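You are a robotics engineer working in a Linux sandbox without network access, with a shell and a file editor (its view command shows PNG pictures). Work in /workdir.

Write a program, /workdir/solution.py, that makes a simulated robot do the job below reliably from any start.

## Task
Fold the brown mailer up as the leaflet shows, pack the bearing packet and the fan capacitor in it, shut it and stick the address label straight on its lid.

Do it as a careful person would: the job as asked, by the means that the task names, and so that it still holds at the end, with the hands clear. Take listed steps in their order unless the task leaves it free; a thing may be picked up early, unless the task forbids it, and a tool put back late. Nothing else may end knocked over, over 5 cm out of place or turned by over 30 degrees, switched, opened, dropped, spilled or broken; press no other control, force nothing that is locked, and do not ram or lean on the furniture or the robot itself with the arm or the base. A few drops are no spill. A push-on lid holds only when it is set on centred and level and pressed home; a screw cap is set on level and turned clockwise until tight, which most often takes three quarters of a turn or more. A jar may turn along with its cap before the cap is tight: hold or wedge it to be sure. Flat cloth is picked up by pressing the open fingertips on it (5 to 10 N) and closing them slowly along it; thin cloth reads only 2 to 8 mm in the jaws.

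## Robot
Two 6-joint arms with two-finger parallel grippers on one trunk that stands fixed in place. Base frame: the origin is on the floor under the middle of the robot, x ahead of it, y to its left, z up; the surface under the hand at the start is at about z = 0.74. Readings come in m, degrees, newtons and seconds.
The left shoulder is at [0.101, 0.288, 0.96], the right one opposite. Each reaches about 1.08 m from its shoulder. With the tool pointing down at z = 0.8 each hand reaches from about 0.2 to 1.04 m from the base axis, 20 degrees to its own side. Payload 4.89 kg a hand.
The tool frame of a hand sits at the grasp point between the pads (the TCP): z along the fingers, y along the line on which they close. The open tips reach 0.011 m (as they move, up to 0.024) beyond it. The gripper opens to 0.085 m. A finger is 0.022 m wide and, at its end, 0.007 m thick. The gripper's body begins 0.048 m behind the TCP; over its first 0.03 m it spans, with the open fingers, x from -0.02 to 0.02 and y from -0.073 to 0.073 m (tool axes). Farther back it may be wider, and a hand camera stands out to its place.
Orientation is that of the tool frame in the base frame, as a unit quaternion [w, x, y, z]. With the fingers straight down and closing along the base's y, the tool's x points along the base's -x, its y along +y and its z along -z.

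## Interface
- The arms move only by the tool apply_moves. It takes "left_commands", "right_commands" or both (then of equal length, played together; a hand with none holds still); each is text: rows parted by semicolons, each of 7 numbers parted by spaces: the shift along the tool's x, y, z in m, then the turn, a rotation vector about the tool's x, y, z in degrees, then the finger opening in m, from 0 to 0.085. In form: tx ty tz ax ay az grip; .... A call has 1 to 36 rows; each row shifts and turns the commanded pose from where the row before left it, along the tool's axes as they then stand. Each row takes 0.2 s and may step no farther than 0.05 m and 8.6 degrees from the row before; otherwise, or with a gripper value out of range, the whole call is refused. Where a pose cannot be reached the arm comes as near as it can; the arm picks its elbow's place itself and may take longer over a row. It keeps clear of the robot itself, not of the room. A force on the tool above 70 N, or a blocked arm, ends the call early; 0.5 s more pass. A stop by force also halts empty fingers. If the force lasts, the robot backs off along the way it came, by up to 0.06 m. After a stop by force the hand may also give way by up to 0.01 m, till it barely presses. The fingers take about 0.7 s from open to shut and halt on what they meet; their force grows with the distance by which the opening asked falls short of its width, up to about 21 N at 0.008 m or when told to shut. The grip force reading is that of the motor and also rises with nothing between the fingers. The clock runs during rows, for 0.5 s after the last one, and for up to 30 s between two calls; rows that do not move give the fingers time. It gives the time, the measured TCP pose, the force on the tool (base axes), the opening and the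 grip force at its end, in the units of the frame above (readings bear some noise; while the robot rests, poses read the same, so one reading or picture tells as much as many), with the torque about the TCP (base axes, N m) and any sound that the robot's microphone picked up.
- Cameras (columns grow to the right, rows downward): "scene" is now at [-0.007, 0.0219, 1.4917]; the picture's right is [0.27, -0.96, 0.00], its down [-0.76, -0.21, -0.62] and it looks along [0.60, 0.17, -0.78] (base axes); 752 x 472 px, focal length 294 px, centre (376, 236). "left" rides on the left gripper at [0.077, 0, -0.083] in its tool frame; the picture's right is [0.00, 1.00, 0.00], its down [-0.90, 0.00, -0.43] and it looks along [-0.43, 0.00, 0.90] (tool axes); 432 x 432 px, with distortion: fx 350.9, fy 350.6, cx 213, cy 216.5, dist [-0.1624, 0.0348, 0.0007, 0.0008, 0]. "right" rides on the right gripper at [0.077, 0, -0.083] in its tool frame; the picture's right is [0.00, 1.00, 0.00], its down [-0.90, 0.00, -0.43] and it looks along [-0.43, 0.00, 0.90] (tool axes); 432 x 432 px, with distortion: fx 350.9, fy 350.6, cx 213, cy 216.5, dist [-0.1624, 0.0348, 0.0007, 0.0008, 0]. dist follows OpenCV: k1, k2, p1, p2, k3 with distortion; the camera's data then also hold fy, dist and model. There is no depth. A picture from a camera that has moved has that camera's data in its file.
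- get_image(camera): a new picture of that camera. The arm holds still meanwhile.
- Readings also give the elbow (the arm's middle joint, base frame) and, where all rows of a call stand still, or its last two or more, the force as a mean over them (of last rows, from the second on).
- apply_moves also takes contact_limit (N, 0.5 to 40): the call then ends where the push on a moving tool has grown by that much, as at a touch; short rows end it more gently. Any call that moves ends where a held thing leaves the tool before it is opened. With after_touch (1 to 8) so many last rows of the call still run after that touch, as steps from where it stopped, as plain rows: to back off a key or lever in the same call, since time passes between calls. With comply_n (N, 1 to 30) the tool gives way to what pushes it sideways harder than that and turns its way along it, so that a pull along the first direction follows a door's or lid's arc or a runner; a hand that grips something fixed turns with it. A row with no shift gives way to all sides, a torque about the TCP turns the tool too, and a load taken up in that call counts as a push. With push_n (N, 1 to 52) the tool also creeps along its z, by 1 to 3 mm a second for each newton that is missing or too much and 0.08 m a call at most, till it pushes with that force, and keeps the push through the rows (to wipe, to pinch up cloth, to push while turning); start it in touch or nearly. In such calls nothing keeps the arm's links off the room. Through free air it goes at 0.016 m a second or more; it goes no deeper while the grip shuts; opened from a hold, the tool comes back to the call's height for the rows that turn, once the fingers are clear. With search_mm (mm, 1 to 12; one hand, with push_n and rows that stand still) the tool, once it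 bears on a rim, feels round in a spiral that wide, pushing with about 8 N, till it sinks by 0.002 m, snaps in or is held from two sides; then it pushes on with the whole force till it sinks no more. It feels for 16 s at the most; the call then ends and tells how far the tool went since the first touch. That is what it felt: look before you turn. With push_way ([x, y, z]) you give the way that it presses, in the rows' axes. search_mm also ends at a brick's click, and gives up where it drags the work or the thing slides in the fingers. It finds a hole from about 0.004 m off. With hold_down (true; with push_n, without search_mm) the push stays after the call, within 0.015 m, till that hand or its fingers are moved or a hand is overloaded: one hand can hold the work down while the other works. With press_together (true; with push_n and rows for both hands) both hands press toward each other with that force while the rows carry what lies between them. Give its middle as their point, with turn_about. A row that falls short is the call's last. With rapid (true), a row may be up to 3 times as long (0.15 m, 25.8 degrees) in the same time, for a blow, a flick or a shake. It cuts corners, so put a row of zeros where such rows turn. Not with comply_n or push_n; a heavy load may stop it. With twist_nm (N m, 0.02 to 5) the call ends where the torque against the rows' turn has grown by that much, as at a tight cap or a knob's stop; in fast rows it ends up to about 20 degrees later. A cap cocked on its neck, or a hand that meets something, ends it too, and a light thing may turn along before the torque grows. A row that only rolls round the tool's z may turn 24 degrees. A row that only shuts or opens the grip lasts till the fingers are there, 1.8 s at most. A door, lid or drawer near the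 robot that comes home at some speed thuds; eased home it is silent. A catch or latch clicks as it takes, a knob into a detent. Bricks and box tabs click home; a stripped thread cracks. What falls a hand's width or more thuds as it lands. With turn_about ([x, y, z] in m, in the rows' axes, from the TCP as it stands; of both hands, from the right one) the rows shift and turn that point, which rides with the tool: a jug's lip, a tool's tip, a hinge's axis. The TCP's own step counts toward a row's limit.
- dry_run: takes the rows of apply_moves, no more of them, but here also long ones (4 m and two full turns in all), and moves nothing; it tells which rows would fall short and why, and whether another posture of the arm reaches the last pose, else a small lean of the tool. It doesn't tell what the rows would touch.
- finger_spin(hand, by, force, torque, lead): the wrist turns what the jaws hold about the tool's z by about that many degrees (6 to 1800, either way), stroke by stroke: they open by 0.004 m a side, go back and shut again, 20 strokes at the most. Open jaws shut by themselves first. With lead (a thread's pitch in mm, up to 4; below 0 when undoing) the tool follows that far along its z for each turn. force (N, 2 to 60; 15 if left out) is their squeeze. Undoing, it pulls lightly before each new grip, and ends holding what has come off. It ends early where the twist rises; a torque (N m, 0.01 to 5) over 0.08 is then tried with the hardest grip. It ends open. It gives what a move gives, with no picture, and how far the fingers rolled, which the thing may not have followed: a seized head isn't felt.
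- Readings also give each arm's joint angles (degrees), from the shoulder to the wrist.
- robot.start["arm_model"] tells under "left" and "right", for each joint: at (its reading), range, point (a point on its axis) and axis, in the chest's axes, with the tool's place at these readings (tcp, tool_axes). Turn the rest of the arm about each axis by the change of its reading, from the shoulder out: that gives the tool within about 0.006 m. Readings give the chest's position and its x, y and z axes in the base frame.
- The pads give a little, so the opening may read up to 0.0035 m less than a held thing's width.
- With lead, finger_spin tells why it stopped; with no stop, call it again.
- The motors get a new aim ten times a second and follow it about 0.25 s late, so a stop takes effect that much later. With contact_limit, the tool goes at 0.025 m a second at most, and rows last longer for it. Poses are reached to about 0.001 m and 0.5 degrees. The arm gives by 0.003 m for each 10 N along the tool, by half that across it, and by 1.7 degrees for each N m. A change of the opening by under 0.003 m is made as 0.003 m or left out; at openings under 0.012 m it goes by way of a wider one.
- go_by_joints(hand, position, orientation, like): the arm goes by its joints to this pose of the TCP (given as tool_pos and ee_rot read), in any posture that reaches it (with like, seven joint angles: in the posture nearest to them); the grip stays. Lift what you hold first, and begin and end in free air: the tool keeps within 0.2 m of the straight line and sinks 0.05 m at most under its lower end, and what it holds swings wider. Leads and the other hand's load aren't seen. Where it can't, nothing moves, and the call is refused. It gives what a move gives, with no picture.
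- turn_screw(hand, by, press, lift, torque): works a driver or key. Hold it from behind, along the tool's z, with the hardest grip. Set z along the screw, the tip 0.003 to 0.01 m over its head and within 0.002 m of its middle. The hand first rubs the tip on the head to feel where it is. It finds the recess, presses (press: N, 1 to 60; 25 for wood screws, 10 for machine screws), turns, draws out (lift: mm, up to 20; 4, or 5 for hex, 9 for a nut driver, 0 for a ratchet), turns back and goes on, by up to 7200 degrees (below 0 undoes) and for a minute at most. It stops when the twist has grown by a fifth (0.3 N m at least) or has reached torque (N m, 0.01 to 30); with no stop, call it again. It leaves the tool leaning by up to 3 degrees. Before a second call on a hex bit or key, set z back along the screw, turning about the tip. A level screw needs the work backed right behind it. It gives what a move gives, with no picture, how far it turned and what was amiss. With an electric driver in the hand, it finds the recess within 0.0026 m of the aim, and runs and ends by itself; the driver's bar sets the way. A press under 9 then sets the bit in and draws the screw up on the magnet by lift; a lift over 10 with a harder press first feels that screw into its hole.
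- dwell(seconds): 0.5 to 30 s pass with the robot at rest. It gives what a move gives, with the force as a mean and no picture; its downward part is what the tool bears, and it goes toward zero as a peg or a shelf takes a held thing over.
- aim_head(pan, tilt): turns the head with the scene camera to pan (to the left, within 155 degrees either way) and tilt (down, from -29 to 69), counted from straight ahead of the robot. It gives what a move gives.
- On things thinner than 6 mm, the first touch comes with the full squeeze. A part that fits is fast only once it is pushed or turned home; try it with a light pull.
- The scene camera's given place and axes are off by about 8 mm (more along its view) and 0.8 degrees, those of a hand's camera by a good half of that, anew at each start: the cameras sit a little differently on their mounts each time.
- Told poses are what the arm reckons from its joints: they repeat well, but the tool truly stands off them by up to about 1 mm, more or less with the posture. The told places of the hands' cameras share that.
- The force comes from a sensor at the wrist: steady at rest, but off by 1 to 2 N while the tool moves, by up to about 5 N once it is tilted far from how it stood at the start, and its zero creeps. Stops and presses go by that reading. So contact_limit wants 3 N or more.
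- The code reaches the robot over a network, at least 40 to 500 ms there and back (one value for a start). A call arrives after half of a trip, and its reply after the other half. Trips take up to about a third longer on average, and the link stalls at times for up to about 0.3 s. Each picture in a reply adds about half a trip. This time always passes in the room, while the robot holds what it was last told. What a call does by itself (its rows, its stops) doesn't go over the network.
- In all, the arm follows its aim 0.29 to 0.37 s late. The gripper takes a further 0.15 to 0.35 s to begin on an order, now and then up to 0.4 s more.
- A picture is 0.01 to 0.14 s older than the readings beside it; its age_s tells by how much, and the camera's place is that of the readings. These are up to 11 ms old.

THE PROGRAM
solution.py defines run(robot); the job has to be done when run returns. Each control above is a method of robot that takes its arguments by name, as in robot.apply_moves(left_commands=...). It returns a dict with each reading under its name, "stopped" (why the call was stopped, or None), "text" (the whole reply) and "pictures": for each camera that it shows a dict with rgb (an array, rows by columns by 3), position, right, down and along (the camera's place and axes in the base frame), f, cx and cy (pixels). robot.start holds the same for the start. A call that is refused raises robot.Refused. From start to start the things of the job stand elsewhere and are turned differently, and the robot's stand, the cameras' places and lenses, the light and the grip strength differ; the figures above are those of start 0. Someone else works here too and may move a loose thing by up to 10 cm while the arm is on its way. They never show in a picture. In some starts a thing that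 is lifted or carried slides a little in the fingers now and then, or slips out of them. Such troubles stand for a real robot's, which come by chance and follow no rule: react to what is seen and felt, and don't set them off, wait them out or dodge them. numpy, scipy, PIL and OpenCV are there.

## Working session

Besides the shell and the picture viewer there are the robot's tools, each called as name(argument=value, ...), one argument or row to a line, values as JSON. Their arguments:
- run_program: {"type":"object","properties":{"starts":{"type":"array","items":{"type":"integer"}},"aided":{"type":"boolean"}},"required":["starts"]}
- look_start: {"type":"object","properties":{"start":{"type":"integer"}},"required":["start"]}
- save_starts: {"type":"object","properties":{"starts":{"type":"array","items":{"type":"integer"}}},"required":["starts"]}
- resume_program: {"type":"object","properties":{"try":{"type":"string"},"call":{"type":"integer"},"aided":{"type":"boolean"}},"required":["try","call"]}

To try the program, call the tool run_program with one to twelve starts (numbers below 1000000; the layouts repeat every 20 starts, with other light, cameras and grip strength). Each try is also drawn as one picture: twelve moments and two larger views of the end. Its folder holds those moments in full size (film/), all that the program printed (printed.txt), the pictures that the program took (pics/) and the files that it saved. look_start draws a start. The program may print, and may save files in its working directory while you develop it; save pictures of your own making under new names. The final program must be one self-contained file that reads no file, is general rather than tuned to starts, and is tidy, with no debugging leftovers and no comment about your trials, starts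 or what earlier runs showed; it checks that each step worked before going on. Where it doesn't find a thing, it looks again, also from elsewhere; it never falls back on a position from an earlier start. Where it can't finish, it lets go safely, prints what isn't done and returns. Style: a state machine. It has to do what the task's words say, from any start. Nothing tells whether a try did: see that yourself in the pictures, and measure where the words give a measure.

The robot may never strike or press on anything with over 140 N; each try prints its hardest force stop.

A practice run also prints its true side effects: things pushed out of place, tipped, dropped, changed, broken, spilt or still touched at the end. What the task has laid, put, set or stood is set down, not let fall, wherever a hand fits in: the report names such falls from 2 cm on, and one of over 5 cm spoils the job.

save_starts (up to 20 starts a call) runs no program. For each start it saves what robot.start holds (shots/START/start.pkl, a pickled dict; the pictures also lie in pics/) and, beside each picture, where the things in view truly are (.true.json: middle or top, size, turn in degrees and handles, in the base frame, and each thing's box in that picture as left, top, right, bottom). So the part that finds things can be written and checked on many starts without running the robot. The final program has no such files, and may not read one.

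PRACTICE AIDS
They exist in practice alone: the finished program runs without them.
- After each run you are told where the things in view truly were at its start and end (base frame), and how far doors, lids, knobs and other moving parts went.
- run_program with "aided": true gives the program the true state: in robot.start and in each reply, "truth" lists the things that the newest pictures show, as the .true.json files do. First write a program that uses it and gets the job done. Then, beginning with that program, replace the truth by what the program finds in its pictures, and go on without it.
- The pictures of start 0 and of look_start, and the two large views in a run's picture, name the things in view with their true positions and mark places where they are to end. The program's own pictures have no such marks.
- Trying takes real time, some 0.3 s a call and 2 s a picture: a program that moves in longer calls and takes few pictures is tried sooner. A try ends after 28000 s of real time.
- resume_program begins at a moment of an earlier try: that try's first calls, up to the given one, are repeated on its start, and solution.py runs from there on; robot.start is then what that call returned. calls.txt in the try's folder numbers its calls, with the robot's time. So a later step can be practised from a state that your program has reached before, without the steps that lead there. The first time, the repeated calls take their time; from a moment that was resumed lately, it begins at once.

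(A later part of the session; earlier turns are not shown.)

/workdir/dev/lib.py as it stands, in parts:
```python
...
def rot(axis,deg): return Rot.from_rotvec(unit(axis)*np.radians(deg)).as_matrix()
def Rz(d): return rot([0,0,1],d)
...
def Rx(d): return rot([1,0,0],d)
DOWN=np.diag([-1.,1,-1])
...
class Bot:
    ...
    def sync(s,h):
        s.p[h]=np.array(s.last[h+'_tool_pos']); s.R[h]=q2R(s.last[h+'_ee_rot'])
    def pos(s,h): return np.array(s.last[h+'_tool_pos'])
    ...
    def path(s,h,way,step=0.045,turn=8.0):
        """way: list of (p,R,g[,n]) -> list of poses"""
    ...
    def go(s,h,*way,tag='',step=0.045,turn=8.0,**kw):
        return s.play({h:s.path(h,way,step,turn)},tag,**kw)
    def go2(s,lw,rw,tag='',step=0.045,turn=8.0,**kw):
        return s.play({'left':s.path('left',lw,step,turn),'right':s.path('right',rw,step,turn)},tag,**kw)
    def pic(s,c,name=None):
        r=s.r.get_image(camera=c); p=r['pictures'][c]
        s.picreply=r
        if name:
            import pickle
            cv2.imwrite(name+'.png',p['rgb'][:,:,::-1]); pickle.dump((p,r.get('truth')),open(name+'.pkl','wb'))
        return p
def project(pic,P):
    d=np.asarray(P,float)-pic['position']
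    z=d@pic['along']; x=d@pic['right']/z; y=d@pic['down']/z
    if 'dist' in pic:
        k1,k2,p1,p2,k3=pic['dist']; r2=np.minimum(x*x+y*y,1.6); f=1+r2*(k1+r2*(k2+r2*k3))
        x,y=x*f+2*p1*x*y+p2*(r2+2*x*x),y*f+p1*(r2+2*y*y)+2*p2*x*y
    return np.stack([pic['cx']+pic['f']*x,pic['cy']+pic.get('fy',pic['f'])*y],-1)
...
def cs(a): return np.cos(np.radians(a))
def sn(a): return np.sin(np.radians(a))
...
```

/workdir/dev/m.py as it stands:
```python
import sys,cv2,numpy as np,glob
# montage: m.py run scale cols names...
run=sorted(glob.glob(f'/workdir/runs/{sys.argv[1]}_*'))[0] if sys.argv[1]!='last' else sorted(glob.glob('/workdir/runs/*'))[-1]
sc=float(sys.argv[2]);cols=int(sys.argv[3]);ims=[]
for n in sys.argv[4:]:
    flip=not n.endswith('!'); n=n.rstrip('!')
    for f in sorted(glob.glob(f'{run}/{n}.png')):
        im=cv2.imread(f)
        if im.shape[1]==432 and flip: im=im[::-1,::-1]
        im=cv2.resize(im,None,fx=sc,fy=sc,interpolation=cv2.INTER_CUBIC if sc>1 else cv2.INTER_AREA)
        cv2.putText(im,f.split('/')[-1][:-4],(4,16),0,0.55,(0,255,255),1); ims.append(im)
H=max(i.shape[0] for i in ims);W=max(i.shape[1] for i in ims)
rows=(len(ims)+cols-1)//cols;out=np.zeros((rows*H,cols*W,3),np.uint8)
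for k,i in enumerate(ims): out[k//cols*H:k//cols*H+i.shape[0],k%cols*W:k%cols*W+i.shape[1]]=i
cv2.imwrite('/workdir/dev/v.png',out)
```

run_program(
  starts=[0],
  aided=true,
)

```text
start 0: the program ran to its end; ended at 40 s after 28 calls; force stops 0; side effects: spares box is still touched; picture: runs/011_start0/film.png
truly, at the start (base frame, m): brown mailer middle [0.49, 0.082, 0.741], turned -89.0 degrees; bearing packet middle [0.679, 0.474, 0.749], turned 154.0 degrees; brown mailer inside top [0.494, 0.082, 0.743], turned -89.0 degrees; fan capacitor middle [0.579, 0.408, 0.749], turned 7.0 degrees; address label middle [0.745, -0.123, 0.81], turned -117.0 degrees; brown mailer right lid wing middle [0.677, -0.027, 0.741], turned to 0.0 degrees (shut 90.0, open 0.0); brown mailer right back ear middle [0.583, -0.04, 0.741], turned to 0.0 degrees (shut 90.0, open 0.0); brown mailer left inner wall middle [0.489, 0.281, 0.741], turned to 0.0 degrees (shut 90.0, open 0.0); label feeder middle [0.794, -0.147, 0.792], turned -117.0 degrees; brown mailer right wall top middle [0.492, -0.083, 0.741], turned to 0.0 degrees (shut 90.0, open 0.0); brown mailer right outer wall middle [0.492, -0.048, 0.741], turned to 0.0 degrees (shut 90.0, open 0.0); brown mailer lid middle [0.675, 0.083, 0.741], turned to -0.0 degrees (shut 90.0, open 0.0); brown mailer right inner wall middle [0.492, -0.118, 0.741], turned to 0.0 degrees (shut 90.0, open 0.0); brown mailer left wall top middle [0.489, 0.246, 0.741], turned to 0.0 degrees (shut 90.0, open 0.0); brown mailer back wall middle [0.584, 0.083, 0.741], turned to -0.0 degrees (shut 90.0, open 0.0); brown mailer tuck flap middle [0.763, 0.084, 0.741], turned to -0.0 degrees (shut 90.0, open 0.0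)
truly, at the end (base frame, m): brown mailer middle [0.491, 0.081, 0.741], turned -89.0 degrees; bearing packet middle [0.679, 0.474, 0.749], turned 154.0 degrees; brown mailer inside top [0.495, 0.082, 0.743], turned -89.0 degrees; fan capacitor middle [0.579, 0.408, 0.749], turned 7.0 degrees; address label middle [0.745, -0.123, 0.81], turned -117.0 degrees; brown mailer right outer wall middle [0.492, -0.049, 0.742], turned to 0.7 degrees (shut 90.0, open 0.0); brown mailer right wall top middle [0.493, -0.083, 0.742], turned to -0.6 degrees (shut 90.0, open 0.0); brown mailer right inner wall middle [0.493, -0.118, 0.742], turned to -0.6 degrees (shut 90.0, open 0.0); brown mailer front wall middle [0.398, 0.081, 0.742], turned to 0.0 degrees (shut 90.0, open 0.0); brown mailer back wall middle [0.584, 0.082, 0.741], turned to 0.0 degrees (shut 90.0, open 0.0); brown mailer right front ear middle [0.4, -0.042, 0.742], turned to 0.0 degrees (shut 90.0, open 0.0); brown mailer right back ear middle [0.584, -0.04, 0.742], turned to 0.0 degrees (shut 90.0, open 0.0); brown mailer left outer wall middle [0.489, 0.211, 0.742], turned to 0.0 degrees (shut 90.0, open 0.0); brown mailer right lid wing middle [0.677, -0.027, 0.742], turned to 0.0 degrees (shut 90.0, open 0.0); brown mailer lid middle [0.675, 0.083, 0.742], turned to -0.0 degrees (shut 90.0, open 0.0); brown mailer left front ear middle [0.398, 0.203, 0.742], turned to -0.0 degrees (shut 90.0, open 0.0)
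truly, parts that move: brown mailer right lid wing turns from 90 (shut) to 0 (open) degrees: 0 at the start, 0 to 0 on the way, 0 at the end; brown mailer right back ear turns from 90 (shut) to 0 (open) degrees: 0 at the start, 0 to 0 on the way, 0 at the end; brown mailer left inner wall turns from 90 (shut) to 0 (open) degrees: 0 at the start, 0 to 0 on the way, 0 at the end; brown mailer right wall top turns from 90 (shut) to 0 (open) degrees: 0 at the start, -0.6 to 9.9 on the way, -0.6 at the end; brown mailer right outer wall turns from 90 (shut) to 0 (open) degrees: 0 at the start, 0 to 12.6 on the way, 0.7 at the end; brown mailer lid turns from 90 (shut) to 0 (open) degrees: -0 at the start, -0 to -0 on the way, -0 at the end; brown mailer right inner wall turns from 90 (shut) to 0 (open) degrees: 0 at the start, -0.7 to 9.1 on the way, -0.6 at the end; brown mailer left wall top turns from 90 (shut) to 0 (open) degrees: 0 at the start, 0 to 0 on the way, 0 at the end
```

```bash
cd /workdir; dev/l
```

```text
[10] press l:-0.4,-59.6,26.1 e=-0.4,0.4,0.1 F=-6.6,5.0,30.3 |  @[0.49, 0.082, 0.741] -89.0 t0
angles: [14.8, 24.8, 0.0, 123.7, 148.6, 90.1, -75.8]
right_elbow: [0.231, -0.368, 1.3461]
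left joints allow a turn about the tool's z of: [110.0, -230.0]
chest position: [-0.0004, 0.0001, 0.96]
chest axes: [[1.0, 0.0, 0.0006], [0.0, 1.0, -0.0001], [-0.0006, 0.0001, 1.0]]
head pan, tilt: [15.5, 51.6]
[12] touchR (lF=-6,4,30) r:-0.9,-249.8,24.0 e=-0.9,0.2,6.0 F=-0.1,0.0,-0.8 STOP
[13] near (lF=-7,5,30) r:0.9,-242.3,24.4 e=0.9,0.7,0.2 F=0.1,-0.3,-0.7
[14] dw (lF=-6,5,30) r:0.6,-242.4,24.0 e=0.6,0.6,-0.2 F=-0.1,-0.1,-0.5 |  @[0.491, 0.082, 0.741] -89.0 t0
[16] in (lF=-7,5,31) r:-0.1,-241.5,24.2 e=-0.1,0.5,0.0 F=-0.6,-0.6,-0.5
[17] in (lF=-6,5,30) r:0.4,-241.1,23.7 e=0.4,-0.1,-0.5 F=-0.5,-1.2,-0.1
[18] in (lF=-6,5,30) r:0.9,-240.2,24.0 e=0.9,-0.2,-0.2 F=-0.4,-2.7,0.2
[20] in (lF=-6,5,31) r:0.9,-240.1,24.4 e=0.9,-1.1,0.2 F=1.1,-4.0,0.1
[21] in (lF=-6,4,30) r:0.9,-240.0,24.0 e=0.9,-2.0,-0.2 F=-1.0,-8.0,1.6
[22] a1 (lF=-6,5,30) r:0.7,-240.0,26.4 e=0.7,-2.0,-0.1 F=-1.4,-7.9,-0.2 | Ro=1 @[0.491, 0.082, 0.741] -89.0 t0
[24] a2 (lF=-6,5,30) r:0.8,-239.8,28.1 e=0.8,-1.9,-0.6 F=-1.2,-7.2,-0.2
[25] a4 (lF=-6,5,30) r:0.7,-239.4,33.0 e=0.7,-1.7,-0.2 F=-0.4,-7.2,0.0 | Ro=2 Rt=2 Ri=2 @[0.491, 0.082, 0.741] -89.0 t0
[26] a6 (lF=-6,5,30) r:0.8,-239.0,37.4 e=0.8,-1.7,-0.3 F=-0.5,-7.7,0.0 | Ro=2 Rt=4 Ri=3 @[0.491, 0.082, 0.741] -89.0 t0
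[28] a8 (lF=-6,5,30) r:0.6,-238.3,42.7 e=0.6,-1.6,0.5 F=3.4,-5.0,0.5 | Ro=3 Rt=5 Ri=5 @[0.491, 0.082, 0.741] -89.0 t0
[29] a10 (lF=-6,5,30) r:0.5,-237.4,46.0 e=0.5,-1.4,-0.6 F=0.4,-5.7,0.3 | Ro=4 Rt=6 Ri=6 @[0.491, 0.082, 0.741] -89.0 t0
[31] a14 (lF=-6,5,30) r:0.7,-235.6,55.2 e=0.7,-1.5,-0.2 F=2.0,-4.3,-0.3 | Ro=6 Rt=8 Ri=7 @[0.491, 0.082, 0.741] -89.0 t0
[32] a18 (lF=-6,4,30) r:0.2,-232.8,63.7 e=0.2,-1.1,-0.4 F=-0.0,-3.7,0.1 | Ro=9 Rt=9 Ri=8 @[0.491, 0.082, 0.741] -89.0 t0
[33] a22 (lF=-6,5,30) r:0.4,-229.4,72.6 e=0.4,-0.8,0.1 F=-0.4,-3.1,-0.4 | Ro=13 Rt=10 Ri=9 @[0.491, 0.082, 0.741] -89.0 t0
[35] a26 (lF=-6,5,30) r:0.5,-225.8,81.0 e=0.5,-0.9,0.3 F=-0.6,0.3,-0.5 | Ro=1 Rt=-1 Ri=-1 @[0.491, 0.082, 0.741] -89.0 t0
[36] a30 (lF=-6,4,30) r:0.5,-221.3,88.4 e=0.5,-0.6,-0.3 F=0.2,0.2,0.0
[38] a35 (lF=-6,4,30) r:0.0,-215.4,98.1 e=0.0,-0.7,-0.1 F=-0.1,-0.1,-0.1
[39] a40 (lF=-6,4,30) r:0.2,-208.9,107.1 e=0.2,-1.1,-0.0 F=0.4,-0.7,-1.0 | Ro=1 Rt=-1 Ri=-1 @[0.491, 0.081, 0.741] -89.0 t0
[40] away (lF=-6,5,31) r:-0.2,-271.2,84.6 e=-0.2,-1.2,0.4 F=-0.3,0.4,-1.0
```

```bash
cd /workdir
cat > solution.py <<'E'
import sys; sys.path.insert(0,'/workdir/dev')
from lib import *
def run(robot):
    b=Bot(robot)
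    b.C=np.array([0.4905,0.082,0.74]); b.RM=Rz(0.6); M=b.M
    cam=np.array([0.077,0,-0.083])
    b.go('right',([0.5,-0.3,0.98],))
    R=Rx(64.5)@Rz(90)@DOWN
    P=np.array([0.55,0.2,0.90])
    b.go2([(P,DOWN,0)],[(np.array([0.55,-0.13,0.96])-R@cam,R)])
    for n,a,g in[('g0',0,0),('g1',-90,0),('g2',-90,0.085),('g3',-90,0.045)]:
        b.go('left',(P,Rz(a)@DOWN,g,8)); b.pic('right',n)
    D=b.RM@DOWN
    DL=b.RM@Rx(-20)@Rz(-90)@DOWN
    b.go('right',([0.45,-0.25,0.95],D,0))
    b.go2([(M(10,40,100),DL,0)],[(M(-140,-20,100),D,0)])
    b.go2([(M(10,40,32),)],[(M(-140,-20,30),)])
    b.go('left',(M(10,40,25),None,None,3),)
    b.go('left',(M(10,40,25),None,None,6),tag='press',push_n=35,hold_down=True)
    V=-20;z0=24.2
    b.go('right',(M(-140,V,z0),None,None,2))
    b.go('right',(M(-128,V,z0),),contact_limit=4,tag='edge',step=0.001)
    u=b.loc(b.pos('right'))[0]; r=60.5
    b.go('right',(M(u+2.2,V,z0),None,None,3),tag='pre')
    for a in (5,10,15,20,30,40,50,60,70,80):
        b.go('right',(M(u+r-(r-2.2)*cs(a)+1.2*sn(a)*-1,V,z0+(r-2.2)*sn(a)+1.2*(1-cs(a))),None,None,2),tag=f'a{a}')
    b.go('right',(M(-150,V,90),),tag='away')
E
```

```text
(no output)
```

run_program(
  starts=[0],
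  aided=true,
)

```text
start 0: the program ran to its end; ended at 47 s after 29 calls; force stops 0; side effects: spares box is still touched; picture: runs/012_start0/film.png
truly, at the start (base frame, m): brown mailer middle [0.49, 0.082, 0.741], turned -89.0 degrees; bearing packet middle [0.679, 0.474, 0.749], turned 154.0 degrees; brown mailer inside top [0.494, 0.082, 0.743], turned -89.0 degrees; fan capacitor middle [0.579, 0.408, 0.749], turned 7.0 degrees; address label middle [0.745, -0.123, 0.81], turned -117.0 degrees; brown mailer right lid wing middle [0.677, -0.027, 0.741], turned to 0.0 degrees (shut 90.0, open 0.0); brown mailer right back ear middle [0.583, -0.04, 0.741], turned to 0.0 degrees (shut 90.0, open 0.0); brown mailer left inner wall middle [0.489, 0.281, 0.741], turned to 0.0 degrees (shut 90.0, open 0.0); label feeder middle [0.794, -0.147, 0.792], turned -117.0 degrees; brown mailer right wall top middle [0.492, -0.083, 0.741], turned to 0.0 degrees (shut 90.0, open 0.0); brown mailer right outer wall middle [0.492, -0.048, 0.741], turned to 0.0 degrees (shut 90.0, open 0.0); brown mailer lid middle [0.675, 0.083, 0.741], turned to -0.0 degrees (shut 90.0, open 0.0); brown mailer right inner wall middle [0.492, -0.118, 0.741], turned to 0.0 degrees (shut 90.0, open 0.0); brown mailer left wall top middle [0.489, 0.246, 0.741], turned to 0.0 degrees (shut 90.0, open 0.0); brown mailer back wall middle [0.584, 0.083, 0.741], turned to -0.0 degrees (shut 90.0, open 0.0); brown mailer tuck flap middle [0.763, 0.084, 0.741], turned to -0.0 degrees (shut 90.0, open 0.0)
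truly, at the end (base frame, m): brown mailer middle [0.491, 0.081, 0.741], turned -89.0 degrees; bearing packet middle [0.679, 0.474, 0.749], turned 154.0 degrees; fan capacitor middle [0.579, 0.408, 0.749], turned 7.0 degrees; address label middle [0.745, -0.123, 0.81], turned -117.0 degrees; brown mailer left outer wall middle [0.49, 0.211, 0.741], turned to 0.0 degrees (shut 90.0, open 0.0); brown mailer back wall middle [0.584, 0.082, 0.741], turned to 0.0 degrees (shut 90.0, open 0.0); brown mailer front wall middle [0.398, 0.08, 0.741], turned to 0.0 degrees (shut 90.0, open 0.0); brown mailer left back ear middle [0.581, 0.204, 0.742], turned to 0.0 degrees (shut 90.0, open 0.0); brown mailer left wall top middle [0.489, 0.246, 0.742], turned to -0.0 degrees (shut 90.0, open 0.0); brown mailer left front ear middle [0.398, 0.203, 0.742], turned to 0.0 degrees (shut 90.0, open 0.0); brown mailer right front ear middle [0.4, -0.042, 0.742], turned to 0.0 degrees (shut 90.0, open 0.0); brown mailer left inner wall middle [0.489, 0.28, 0.742], turned to -0.0 degrees (shut 90.0, open 0.0); brown mailer right outer wall middle [0.492, -0.049, 0.741], turned to 0.0 degrees (shut 90.0, open 0.0); brown mailer lid middle [0.675, 0.083, 0.742], turned to -0.0 degrees (shut 90.0, open 0.0); brown mailer left lid wing middle [0.675, 0.193, 0.741], turned to 0.0 degrees (shut 90.0, open 0.0); brown mailer right wall top middle [0.493, -0.084, 0.742], turned to -0.0 degrees (shut 90.0, open 0.0)
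truly, parts that move: brown mailer right lid wing turns from 90 (shut) to 0 (open) degrees: 0 at the start, 0 to 0 on the way, 0 at the end; brown mailer right back ear turns from 90 (shut) to 0 (open) degrees: 0 at the start, 0 to 0 on the way, 0 at the end; brown mailer left inner wall turns from 90 (shut) to 0 (open) degrees: 0 at the start, 0 to 0 on the way, -0 at the end; brown mailer right wall top turns from 90 (shut) to 0 (open) degrees: 0 at the start, 0 to 0 on the way, -0 at the end; brown mailer right outer wall turns from 90 (shut) to 0 (open) degrees: 0 at the start, 0 to 0 on the way, 0 at the end; brown mailer lid turns from 90 (shut) to 0 (open) degrees: -0 at the start, -0 to -0 on the way, -0 at the end; brown mailer right inner wall turns from 90 (shut) to 0 (open) degrees: 0 at the start, 0 to 0 on the way, 0 at the end; brown mailer left wall top turns from 90 (shut) to 0 (open) degrees: 0 at the start, 0 to 0 on the way, -0 at the end
```

```bash
cd /workdir; dev/l; cat > dev/o.py <<'E'
import sys,glob; sys.path.insert(0,'/workdir/dev')
from lib import *
import pickle
run=sorted(glob.glob('runs/*'))[-1]
ims=[]
for n in['g0','g1','g2']:
    p,t=pickle.load(open(f'{run}/{n}.pkl','rb'))
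    res=0.0005
    X,Z=np.meshgrid(np.arange(-0.13,0.13,res),np.arange(0.26,-0.04,-res))
    m=project(p,np.stack([0.55+X,0.2+0*X,0.9+Z],-1)).astype(np.float32)
    im=cv2.remap(p['rgb'],m[...,0],m[...,1],cv2.INTER_CUBIC)
    im=(255*(im/255.)**0.6).astype(np.uint8)
    for z in np.arange(-0.02,0.26,0.02):
        r=int((0.26-z)/res); cv2.putText(im,f'{z*1000:.0f}',(2,r+4),0,0.4,(255,255,0),1)
        for x in np.arange(-0.12,0.13,0.02):
            c=int((x+0.13)/res); cv2.circle(im,(c,r),1,(255,0,0),-1); cv2.putText(im,f'{x*1000:.0f}',(c-10,12),0,0.35,(255,255,0),1)
    ims.append(im)
cv2.imwrite('dev/v.png',np.hstack(ims)[:,:,::-1])
E
python3 dev/o.py
```

```text
[29] press l:9.6,40.5,28.5 e=-0.4,0.5,3.5 F=-7.7,10.9,34.9 |  @[0.49, 0.082, 0.741] -89.0 t0
[33] edge (lF=-8,11,35) r:-135.7,-20.1,24.2 e=-7.7,-0.1,0.0 F=-2.7,-0.7,0.6 STOP |  @[0.491, 0.082, 0.741] -89.0 t0
[34] pre (lF=-7,10,34) r:-135.6,-20.2,24.3 e=-2.1,-0.2,0.1 F=-6.1,1.1,0.3 |  @[0.491, 0.081, 0.741] -89.0 t0
[35] a5 (lF=-7,10,34) r:-135.4,-20.1,27.9 e=-2.0,-0.1,-1.4 F=-8.4,0.1,-0.8 | F=3 @[0.491, 0.081, 0.741] -89.0 t0
[36] a10 (lF=-7,10,34) r:-134.8,-20.1,32.2 e=-2.0,-0.1,-2.1 F=-6.6,0.6,-2.8 | F=8 @[0.491, 0.081, 0.741] -89.0 t0
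[38] a15 (lF=-8,11,35) r:-131.4,-20.3,39.0 e=0.4,-0.3,-0.3 F=-0.5,-0.3,-0.2 |  @[0.491, 0.081, 0.741] -89.0 t0
[39] a20 (lF=-7,11,34) r:-130.6,-19.7,43.6 e=-0.2,0.3,-0.6 F=0.9,-0.2,-0.3
[40] a30 (lF=-8,10,34) r:-126.0,-19.9,52.9 e=0.3,0.1,-0.6 F=-0.1,-0.1,-0.9
[41] a40 (lF=-7,11,35) r:-121.2,-20.2,61.2 e=-0.6,-0.2,-0.8 F=-0.6,-0.3,-0.8
[42] a50 (lF=-7,11,35) r:-113.4,-19.8,69.1 e=0.2,0.2,-0.2 F=-0.7,-0.1,-0.3
[44] a60 (lF=-7,10,35) r:-105.4,-20.6,74.7 e=-0.0,-0.6,-0.6 F=-1.2,-0.1,-0.8
[45] a70 (lF=-7,10,34) r:-95.9,-19.9,79.4 e=0.4,0.1,-0.4 F=-0.6,0.1,-0.4
[46] a80 (lF=-7,10,34) r:-85.9,-20.1,82.5 e=0.6,-0.1,-0.1 F=-0.9,0.4,0.2
[47] away (lF=-6,10,34) r:-149.8,-20.3,89.1 e=0.2,-0.3,-0.9 F=0.2,-0.5,-0.2
```

View /workdir/dev/v.png

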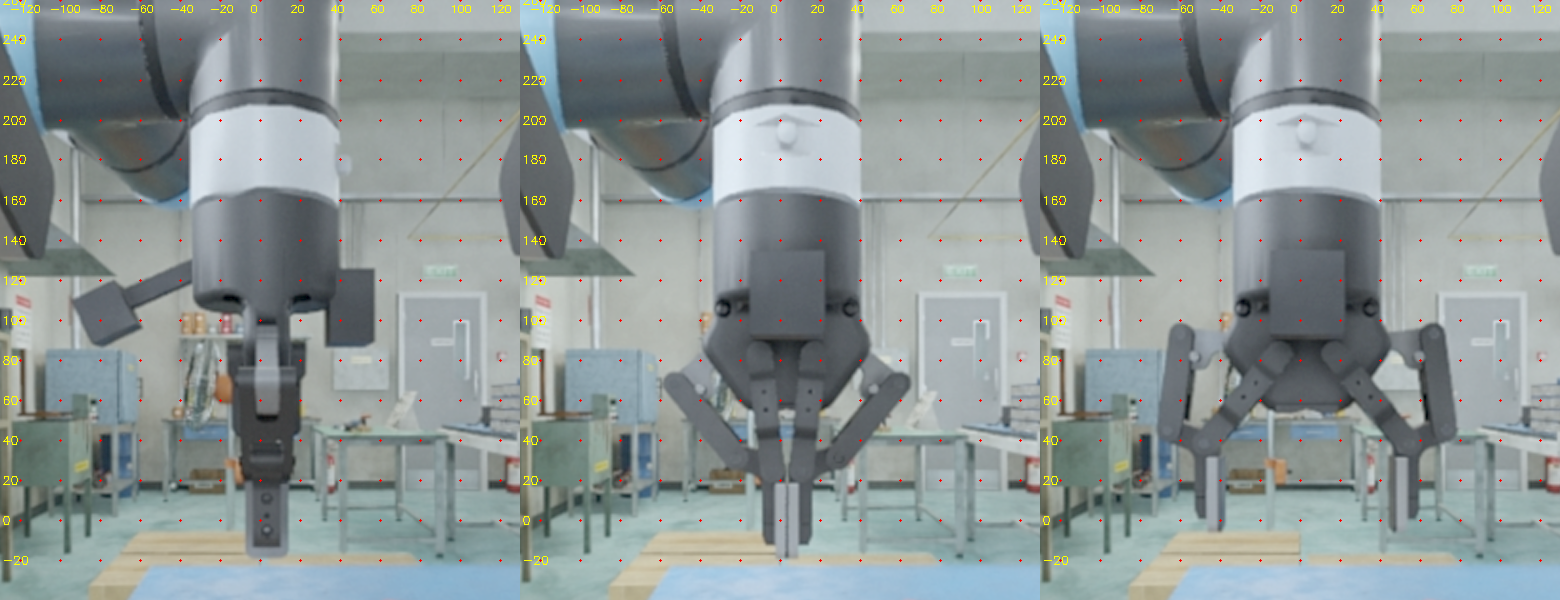

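```bash
cd /workdir
cat > dev/lib2.py <<'E'
from lib import *
LEFT,RIGHT=1,-1
NAME={1:'left',-1:'right'}
def reach(g):
    c=(0.037-(0.085-g)/2)/0.0575
    return 1000*(0.011+0.0575*np.sqrt(1-c*c)-0.044)
def lean(du=0,dv=0,yaw=0):
    """wrist displaced toward +u by du degrees and toward +v by dv degrees"""
    a=np.hypot(du,dv)
    L=np.eye(3) if a<1e-9 else rot([-dv,du,0],a)
    return L@Rz(yaw)@DOWN
class B2(Bot):
    def T(s,u,v,z,R,g=0,off=(0,0,0),n=1):
        """tool point (tip middle + off, tool axes mm) at u,v,z"""
        p=np.array([u,v,z],float)-R@(np.array([0,0,reach(g)])+off)
        return (s.M(*p),s.RM@R,g,n)
    def mv(s,side,*way,keep=False,**kw):
        h=NAME[side]
        if not keep: s.sync(h)
        return s.go(h,*way,**kw)
    def mv2(s,ways,keep=False,**kw):
        if not keep: s.sync('left');s.sync('right')
        return s.go2(ways[1],ways[-1],**kw)
    def hold(s,side,u,v,R,force=30,up=120):
        low=11*abs(R[2,0])+6.5*abs(R[2,1])
        s.mv(side,s.T(u,v,up,R),s.T(u,v,12+low,R))
        s.mv(side,s.T(u,v,2+low,R,n=3))
        s.mv(side,s.T(u,v,2+low,R,n=5),push_n=force,hold_down=True,tag='hold')
    def up(s,side,dz=0.12,g=None):
        h=NAME[side]; s.sync(h); s.go(h,(s.p[h]+[0,0,0.02],None,g,2),(s.p[h]+[0,0,dz],))
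def chain(*segs):
    """end point of hinged panels (length, angle) from a hinge: returns (outward, up, total angle)"""
    x=z=a=0
    for l,d in segs:
        a+=d; x+=l*cs(a); z+=l*sn(a)
    return x,z,a
E
cat > dev/steps.py <<'E'
from lib2 import *
def back_wall(b,edge=-83.6,top=150):
    T=b.T
    RS=lean(-15,0,90); RW=lean(0,50,180-0.01)
    RW=lean(0,50,0)
    b.mv2({RIGHT:[T(-114,-40,120,RS),T(-114,-40,12,RS)],LEFT:[T(265,170,150,RW),T(265,130,25,RW)]})
    b.mv(RIGHT,T(-114,-40,-7,RS,n=8),tag='seesaw')
    b.pic('scene','s0')
    b.mv(LEFT,T(265,50,25,RW),step=0.02,tag='under')
    b.mv(RIGHT,T(-114,-40,20,RS,n=8),T(-114,-40,100,RS),tag='release')
    b.hold(RIGHT,-20,-150,lean(0,-25,0))
    def on(a,s,v=50,R=RW,flex=9):
        x,z,t=chain((min(s,63),a),(max(s-63,0),flex))
        n=np.array([sn(t),0,-cs(t)])     # outer normal
        off=1.5+11*abs(n@R[:,0])+6.5*abs(n@R[:,1])
        return T(61.6+x+n[0]*off,v,1.5+z+n[2]*off,R)
    b.mv(LEFT,*[on(a,210) for a in range(5,61,5)],tag='up60')
    b.mv(LEFT,*[on(a,210) for a in range(65,131,5)],tag='up130')
    b.pic('scene','s1')
    R2=lean(10,20,-45)
    b.mv(LEFT,on(132,150,40,lean(5,35,-25),7),on(135,100,30,R2,4),on(135,48,20,R2,0),step=0.01,tag='slide')
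    for a in range(140,top+1,5):
        b.mv(LEFT,on(a,48,20,R2,0),step=0.002,keep=True,tag=f'press{a}')
    b.dw(3,hs=['left'])
    b.mv(LEFT,on(130,48,20,R2,0),on(125,100,30,R2,4),on(120,150,40,lean(5,35,-25),7),*[on(a,210) for a in range(115,54,-5)],step=0.015,keep=True,tag='back')
    b.mv(LEFT,on(55,210,170),tag='out')
def front_wall(b,top=150):
    T=b.T
    b.up(RIGHT,0.15)
    RF=lean(-30,-5,0)
    b.mv2({LEFT:[T(60,220,220,lean(0,25,0)),T(10,120,150,lean(0,25,0))],RIGHT:[T(-165,-35,120,RF),T(-165,-35,-35,RF)]})
    b.hold(LEFT,10,60,lean(0,25,0),35)
    def on(a,rad=47):
        return T(-61.6-rad*cs(a)-1.5*sn(a),-35,1.5+rad*sn(a)-1.5*cs(a),RF,off=(-11,0,0))
    b.mv(RIGHT,T(-106,-35,-35,RF,off=(-11,0,0)),T(-106,-35,10,RF,off=(-11,0,0)),*[on(a) for a in range(20,136,5)],step=0.008,tag='f135')
    for a in range(140,top+1,5):
        b.mv(RIGHT,on(a),step=0.002,keep=True,tag=f'press{a}')
    b.dw(30,hs=['right'])
    b.mv(RIGHT,*[on(a) for a in range(top,49,-5)],T(-140,-35,60,RF),keep=True,tag='rel')
E
cat > solution.py <<'E'
import sys; sys.path.insert(0,'/workdir/dev')
from steps import *
def run(robot):
    b=B2(robot)
    b.C=np.array([0.4905,0.082,0.74]); b.RM=Rz(0.6)
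    back_wall(b)
    front_wall(b)
    b.pic('scene','s2')
E
```

```text
(no output)
```

run_program(
  starts=[0],
  aided=true,
)

```text
start 0: the program ran to its end; ended at 107 s after 32 calls; force stops 0; side effects: spares box is still touched; picture: runs/013_start0/film.png
truly, at the start (base frame, m): brown mailer middle [0.49, 0.082, 0.741], turned -89.0 degrees; bearing packet middle [0.679, 0.474, 0.749], turned 154.0 degrees; brown mailer inside top [0.494, 0.082, 0.743], turned -89.0 degrees; fan capacitor middle [0.579, 0.408, 0.749], turned 7.0 degrees; address label middle [0.745, -0.123, 0.81], turned -117.0 degrees; brown mailer right lid wing middle [0.677, -0.027, 0.741], turned to 0.0 degrees (shut 90.0, open 0.0); brown mailer right back ear middle [0.583, -0.04, 0.741], turned to 0.0 degrees (shut 90.0, open 0.0); brown mailer left inner wall middle [0.489, 0.281, 0.741], turned to 0.0 degrees (shut 90.0, open 0.0); label feeder middle [0.794, -0.147, 0.792], turned -117.0 degrees; brown mailer right wall top middle [0.492, -0.083, 0.741], turned to 0.0 degrees (shut 90.0, open 0.0); brown mailer right outer wall middle [0.492, -0.048, 0.741], turned to 0.0 degrees (shut 90.0, open 0.0); brown mailer lid middle [0.675, 0.083, 0.741], turned to -0.0 degrees (shut 90.0, open 0.0); brown mailer right inner wall middle [0.492, -0.118, 0.741], turned to 0.0 degrees (shut 90.0, open 0.0); brown mailer left wall top middle [0.489, 0.246, 0.741], turned to 0.0 degrees (shut 90.0, open 0.0); brown mailer back wall middle [0.584, 0.083, 0.741], turned to -0.0 degrees (shut 90.0, open 0.0); brown mailer tuck flap middle [0.763, 0.084, 0.741], turned to -0.0 degrees (shut 90.0, open 0.0)
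truly, at the end (base frame, m): brown mailer middle [0.495, 0.073, 0.741], turned -92.0 degrees; bearing packet middle [0.679, 0.474, 0.749], turned 154.0 degrees; brown mailer inside top [0.499, 0.073, 0.743], turned -92.0 degrees; fan capacitor middle [0.579, 0.408, 0.749], turned 7.0 degrees; address label middle [0.745, -0.123, 0.81], turned -117.0 degrees; brown mailer left outer wall middle [0.5, 0.203, 0.742], turned to 0.3 degrees (shut 90.0, open 0.0); brown mailer left front ear middle [0.433, 0.197, 0.771], turned to -6.3 degrees (shut 90.0, open 0.0); brown mailer left wall top middle [0.501, 0.237, 0.742], turned to -0.3 degrees (shut 90.0, open 0.0); brown mailer front wall middle [0.431, 0.075, 0.773], turned to 84.9 degrees (shut 90.0, open 0.0); brown mailer left back ear middle [0.591, 0.191, 0.742], turned to 0.1 degrees (shut 90.0, open 0.0); brown mailer back wall middle [0.588, 0.069, 0.741], turned to 0.0 degrees (shut 90.0, open 0.0); brown mailer left inner wall middle [0.503, 0.272, 0.742], turned to -0.2 degrees (shut 90.0, open 0.0); brown mailer right front ear middle [0.423, -0.047, 0.771], turned to -6.3 degrees (shut 90.0, open 0.0); brown mailer left lid wing middle [0.685, 0.176, 0.742], turned to 0.0 degrees (shut 90.0, open 0.0); brown mailer lid middle [0.679, 0.065, 0.742], turned to -0.0 degrees (shut 90.0, open 0.0); brown mailer right outer wall middle [0.49, -0.057, 0.741], turned to -0.0 degrees (shut 90.0, open 0.0)
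truly, parts that move: brown mailer right lid wing turns from 90 (shut) to 0 (open) degrees: 0 at the start, 0 to 1.1 on the way, 1.1 at the end; brown mailer right back ear turns from 90 (shut) to 0 (open) degrees: 0 at the start, 0 to 4.8 on the way, 0.8 at the end; brown mailer left inner wall turns from 90 (shut) to 0 (open) degrees: 0 at the start, -0.3 to 0 on the way, -0.2 at the end; brown mailer right wall top turns from 90 (shut) to 0 (open) degrees: 0 at the start, 0 to 1.8 on the way, 1 at the end; brown mailer right outer wall turns from 90 (shut) to 0 (open) degrees: 0 at the start, -0.1 to 5.4 on the way, -0 at the end; brown mailer lid turns from 90 (shut) to 0 (open) degrees: -0 at the start, -0.1 to 3.9 on the way, -0 at the end; brown mailer right inner wall turns from 90 (shut) to 0 (open) degrees: 0 at the start, 0 to 0.8 on the way, 0.8 at the end; brown mailer left wall top turns from 90 (shut) to 0 (open) degrees: 0 at the start, -0.3 to 0 on the way, -0.3 at the end
```

```bash
cd /workdir; dev/l; python3 dev/m.py last 0.7 3 s0 s1 s2
```

```text
[6] seesaw (lF=0,5,-4) r:-119.9,-40.2,18.8 e=0.3,-0.2,2.4 F=-0.5,-1.1,5.1 | F=-4 @[0.487, 0.082, 0.764] -89.0 t14
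[8] under l:265.4,68.8,40.3 e=0.4,0.3,-0.3 F=0.8,6.1,-3.8 (rF=-1,-0,5) | F=-4 B=-1 @[0.488, 0.078, 0.765] -92.0 t14
[11] release (lF=0,5,-4) r:-120.3,-40.0,121.4 e=-0.1,-0.0,-2.0 F=-0.0,-0.8,-0.7 | F=-1 lid=1 @[0.491, 0.075, 0.754] -93.0 t8
[18] hold (lF=0,6,-4) r:-19.7,-159.7,24.5 e=0.3,0.5,-2.2 F=-7.7,-12.5,27.5 | F=-1 B=5 lid=4 Ro=5 Rt=2 Ri=1 eRB=5 @[0.492, 0.074, 0.751] -93.0 t5
[22] up60 l:157.5,67.5,203.6 e=-0.9,-1.1,-0.4 F=0.3,4.6,-3.9 (rF=-7,-11,27) | Rt=2 Ri=1 eRB=1 wR=1 @[0.492, 0.075, 0.742] -93.0 t0
[25] up130 l:-81.8,69.5,171.7 e=-0.1,0.9,0.5 F=-0.1,4.5,-4.1 (rF=-5,-11,27)
[30] slide l:38.6,28.1,63.9 e=0.1,-0.1,-0.6 F=0.0,1.3,-0.8 (rF=-5,-11,27) | Rt=2 Ri=1 eRF=1 eRB=1 @[0.492, 0.075, 0.742] -93.0 t0
[31] press140 l:34.8,28.1,60.4 e=0.3,-0.1,-1.0 F=0.4,1.3,-1.2 (rF=-5,-11,27)
[33] press145 l:31.5,28.6,56.8 e=0.7,0.3,-1.0 F=0.3,1.1,-1.1 (rF=-5,-11,27)
[34] press150 l:28.7,27.8,53.4 e=1.2,-0.4,-0.4 F=0.4,1.5,-1.2 (rF=-5,-10,27)
[38] dw l:28.8,27.8,53.4 e=1.3,-0.4,-0.4 F=0.5,1.2,-1.3 (rF=-5,-10,27)
[46] back l:159.2,66.7,203.0 e=0.8,-1.8,-1.0 F=0.1,5.1,-3.6 (rF=-5,-11,30) | Rt=2 Ri=1 eRF=1 eRB=1 wR=1 @[0.492, 0.075, 0.742] -93.0 t0
[47] back l:175.3,67.0,194.1 e=0.9,-1.6,-0.8 F=-0.2,4.3,-4.1 (rF=-5,-11,30)
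[48] out l:173.7,188.9,194.2 e=-0.7,0.3,-0.7 F=0.2,4.3,-4.1 (rF=-6,-9,30)
[58] hold l:10.6,69.1,24.5 e=0.6,-1.2,-2.2 F=-5.5,18.4,28.7 | eRF=1 @[0.492, 0.075, 0.741] -93.0 t0
[66] f135 (lF=-4,14,31) r:-54.2,-37.1,56.3 e=-0.0,-0.4,2.4 F=-3.3,-2.9,3.1 | F=126 Rt=1 eRF=1 eRB=1 @[0.494, 0.074, 0.741] -92.0 t0
[67] f135 (lF=-4,14,31) r:-50.8,-37.4,53.5 e=0.3,-0.6,2.3 F=-3.0,-2.6,3.6 | F=130 Rt=1 eRB=1 @[0.494, 0.074, 0.741] -92.0 t0
[68] press140 (lF=-4,14,30) r:-48.4,-37.2,51.0 e=-0.2,-0.4,2.7 F=-2.9,-3.1,4.9 | F=135 Rt=1 eLF=-1 eRF=-1 eRB=1 @[0.494, 0.074, 0.741] -92.0 t0
[70] press145 (lF=-4,13,30) r:-46.6,-37.2,49.5 e=-1.0,-0.4,4.4 F=-4.5,-3.9,6.3 | F=138 Rt=1 eLF=-6 eRF=-6 eRB=1 @[0.494, 0.073, 0.741] -92.0 t0
[71] press150 (lF=-4,13,30) r:-44.3,-37.1,46.5 e=-1.0,-0.4,4.8 F=-5.7,-5.0,9.3 | F=142 Rt=1 eLF=-14 eRF=-14 eRB=1 @[0.494, 0.073, 0.741] -92.0 t0
[102] dw (lF=-2,12,32) r:-43.6,-37.7,46.2 e=-0.3,-1.0,4.5 F=-4.1,-5.1,8.6 | F=142 Rt=1 eLF=-17 eRF=-17 eRB=1 @[0.495, 0.073, 0.741] -92.0 t0
[107] rel (lF=-2,13,32) r:-152.5,-37.4,81.4 e=-0.4,-0.4,0.5 F=-0.1,-1.0,-0.1 | F=85 eLF=-6 eRF=-6 @[0.495, 0.073, 0.741] -92.0 t0
```

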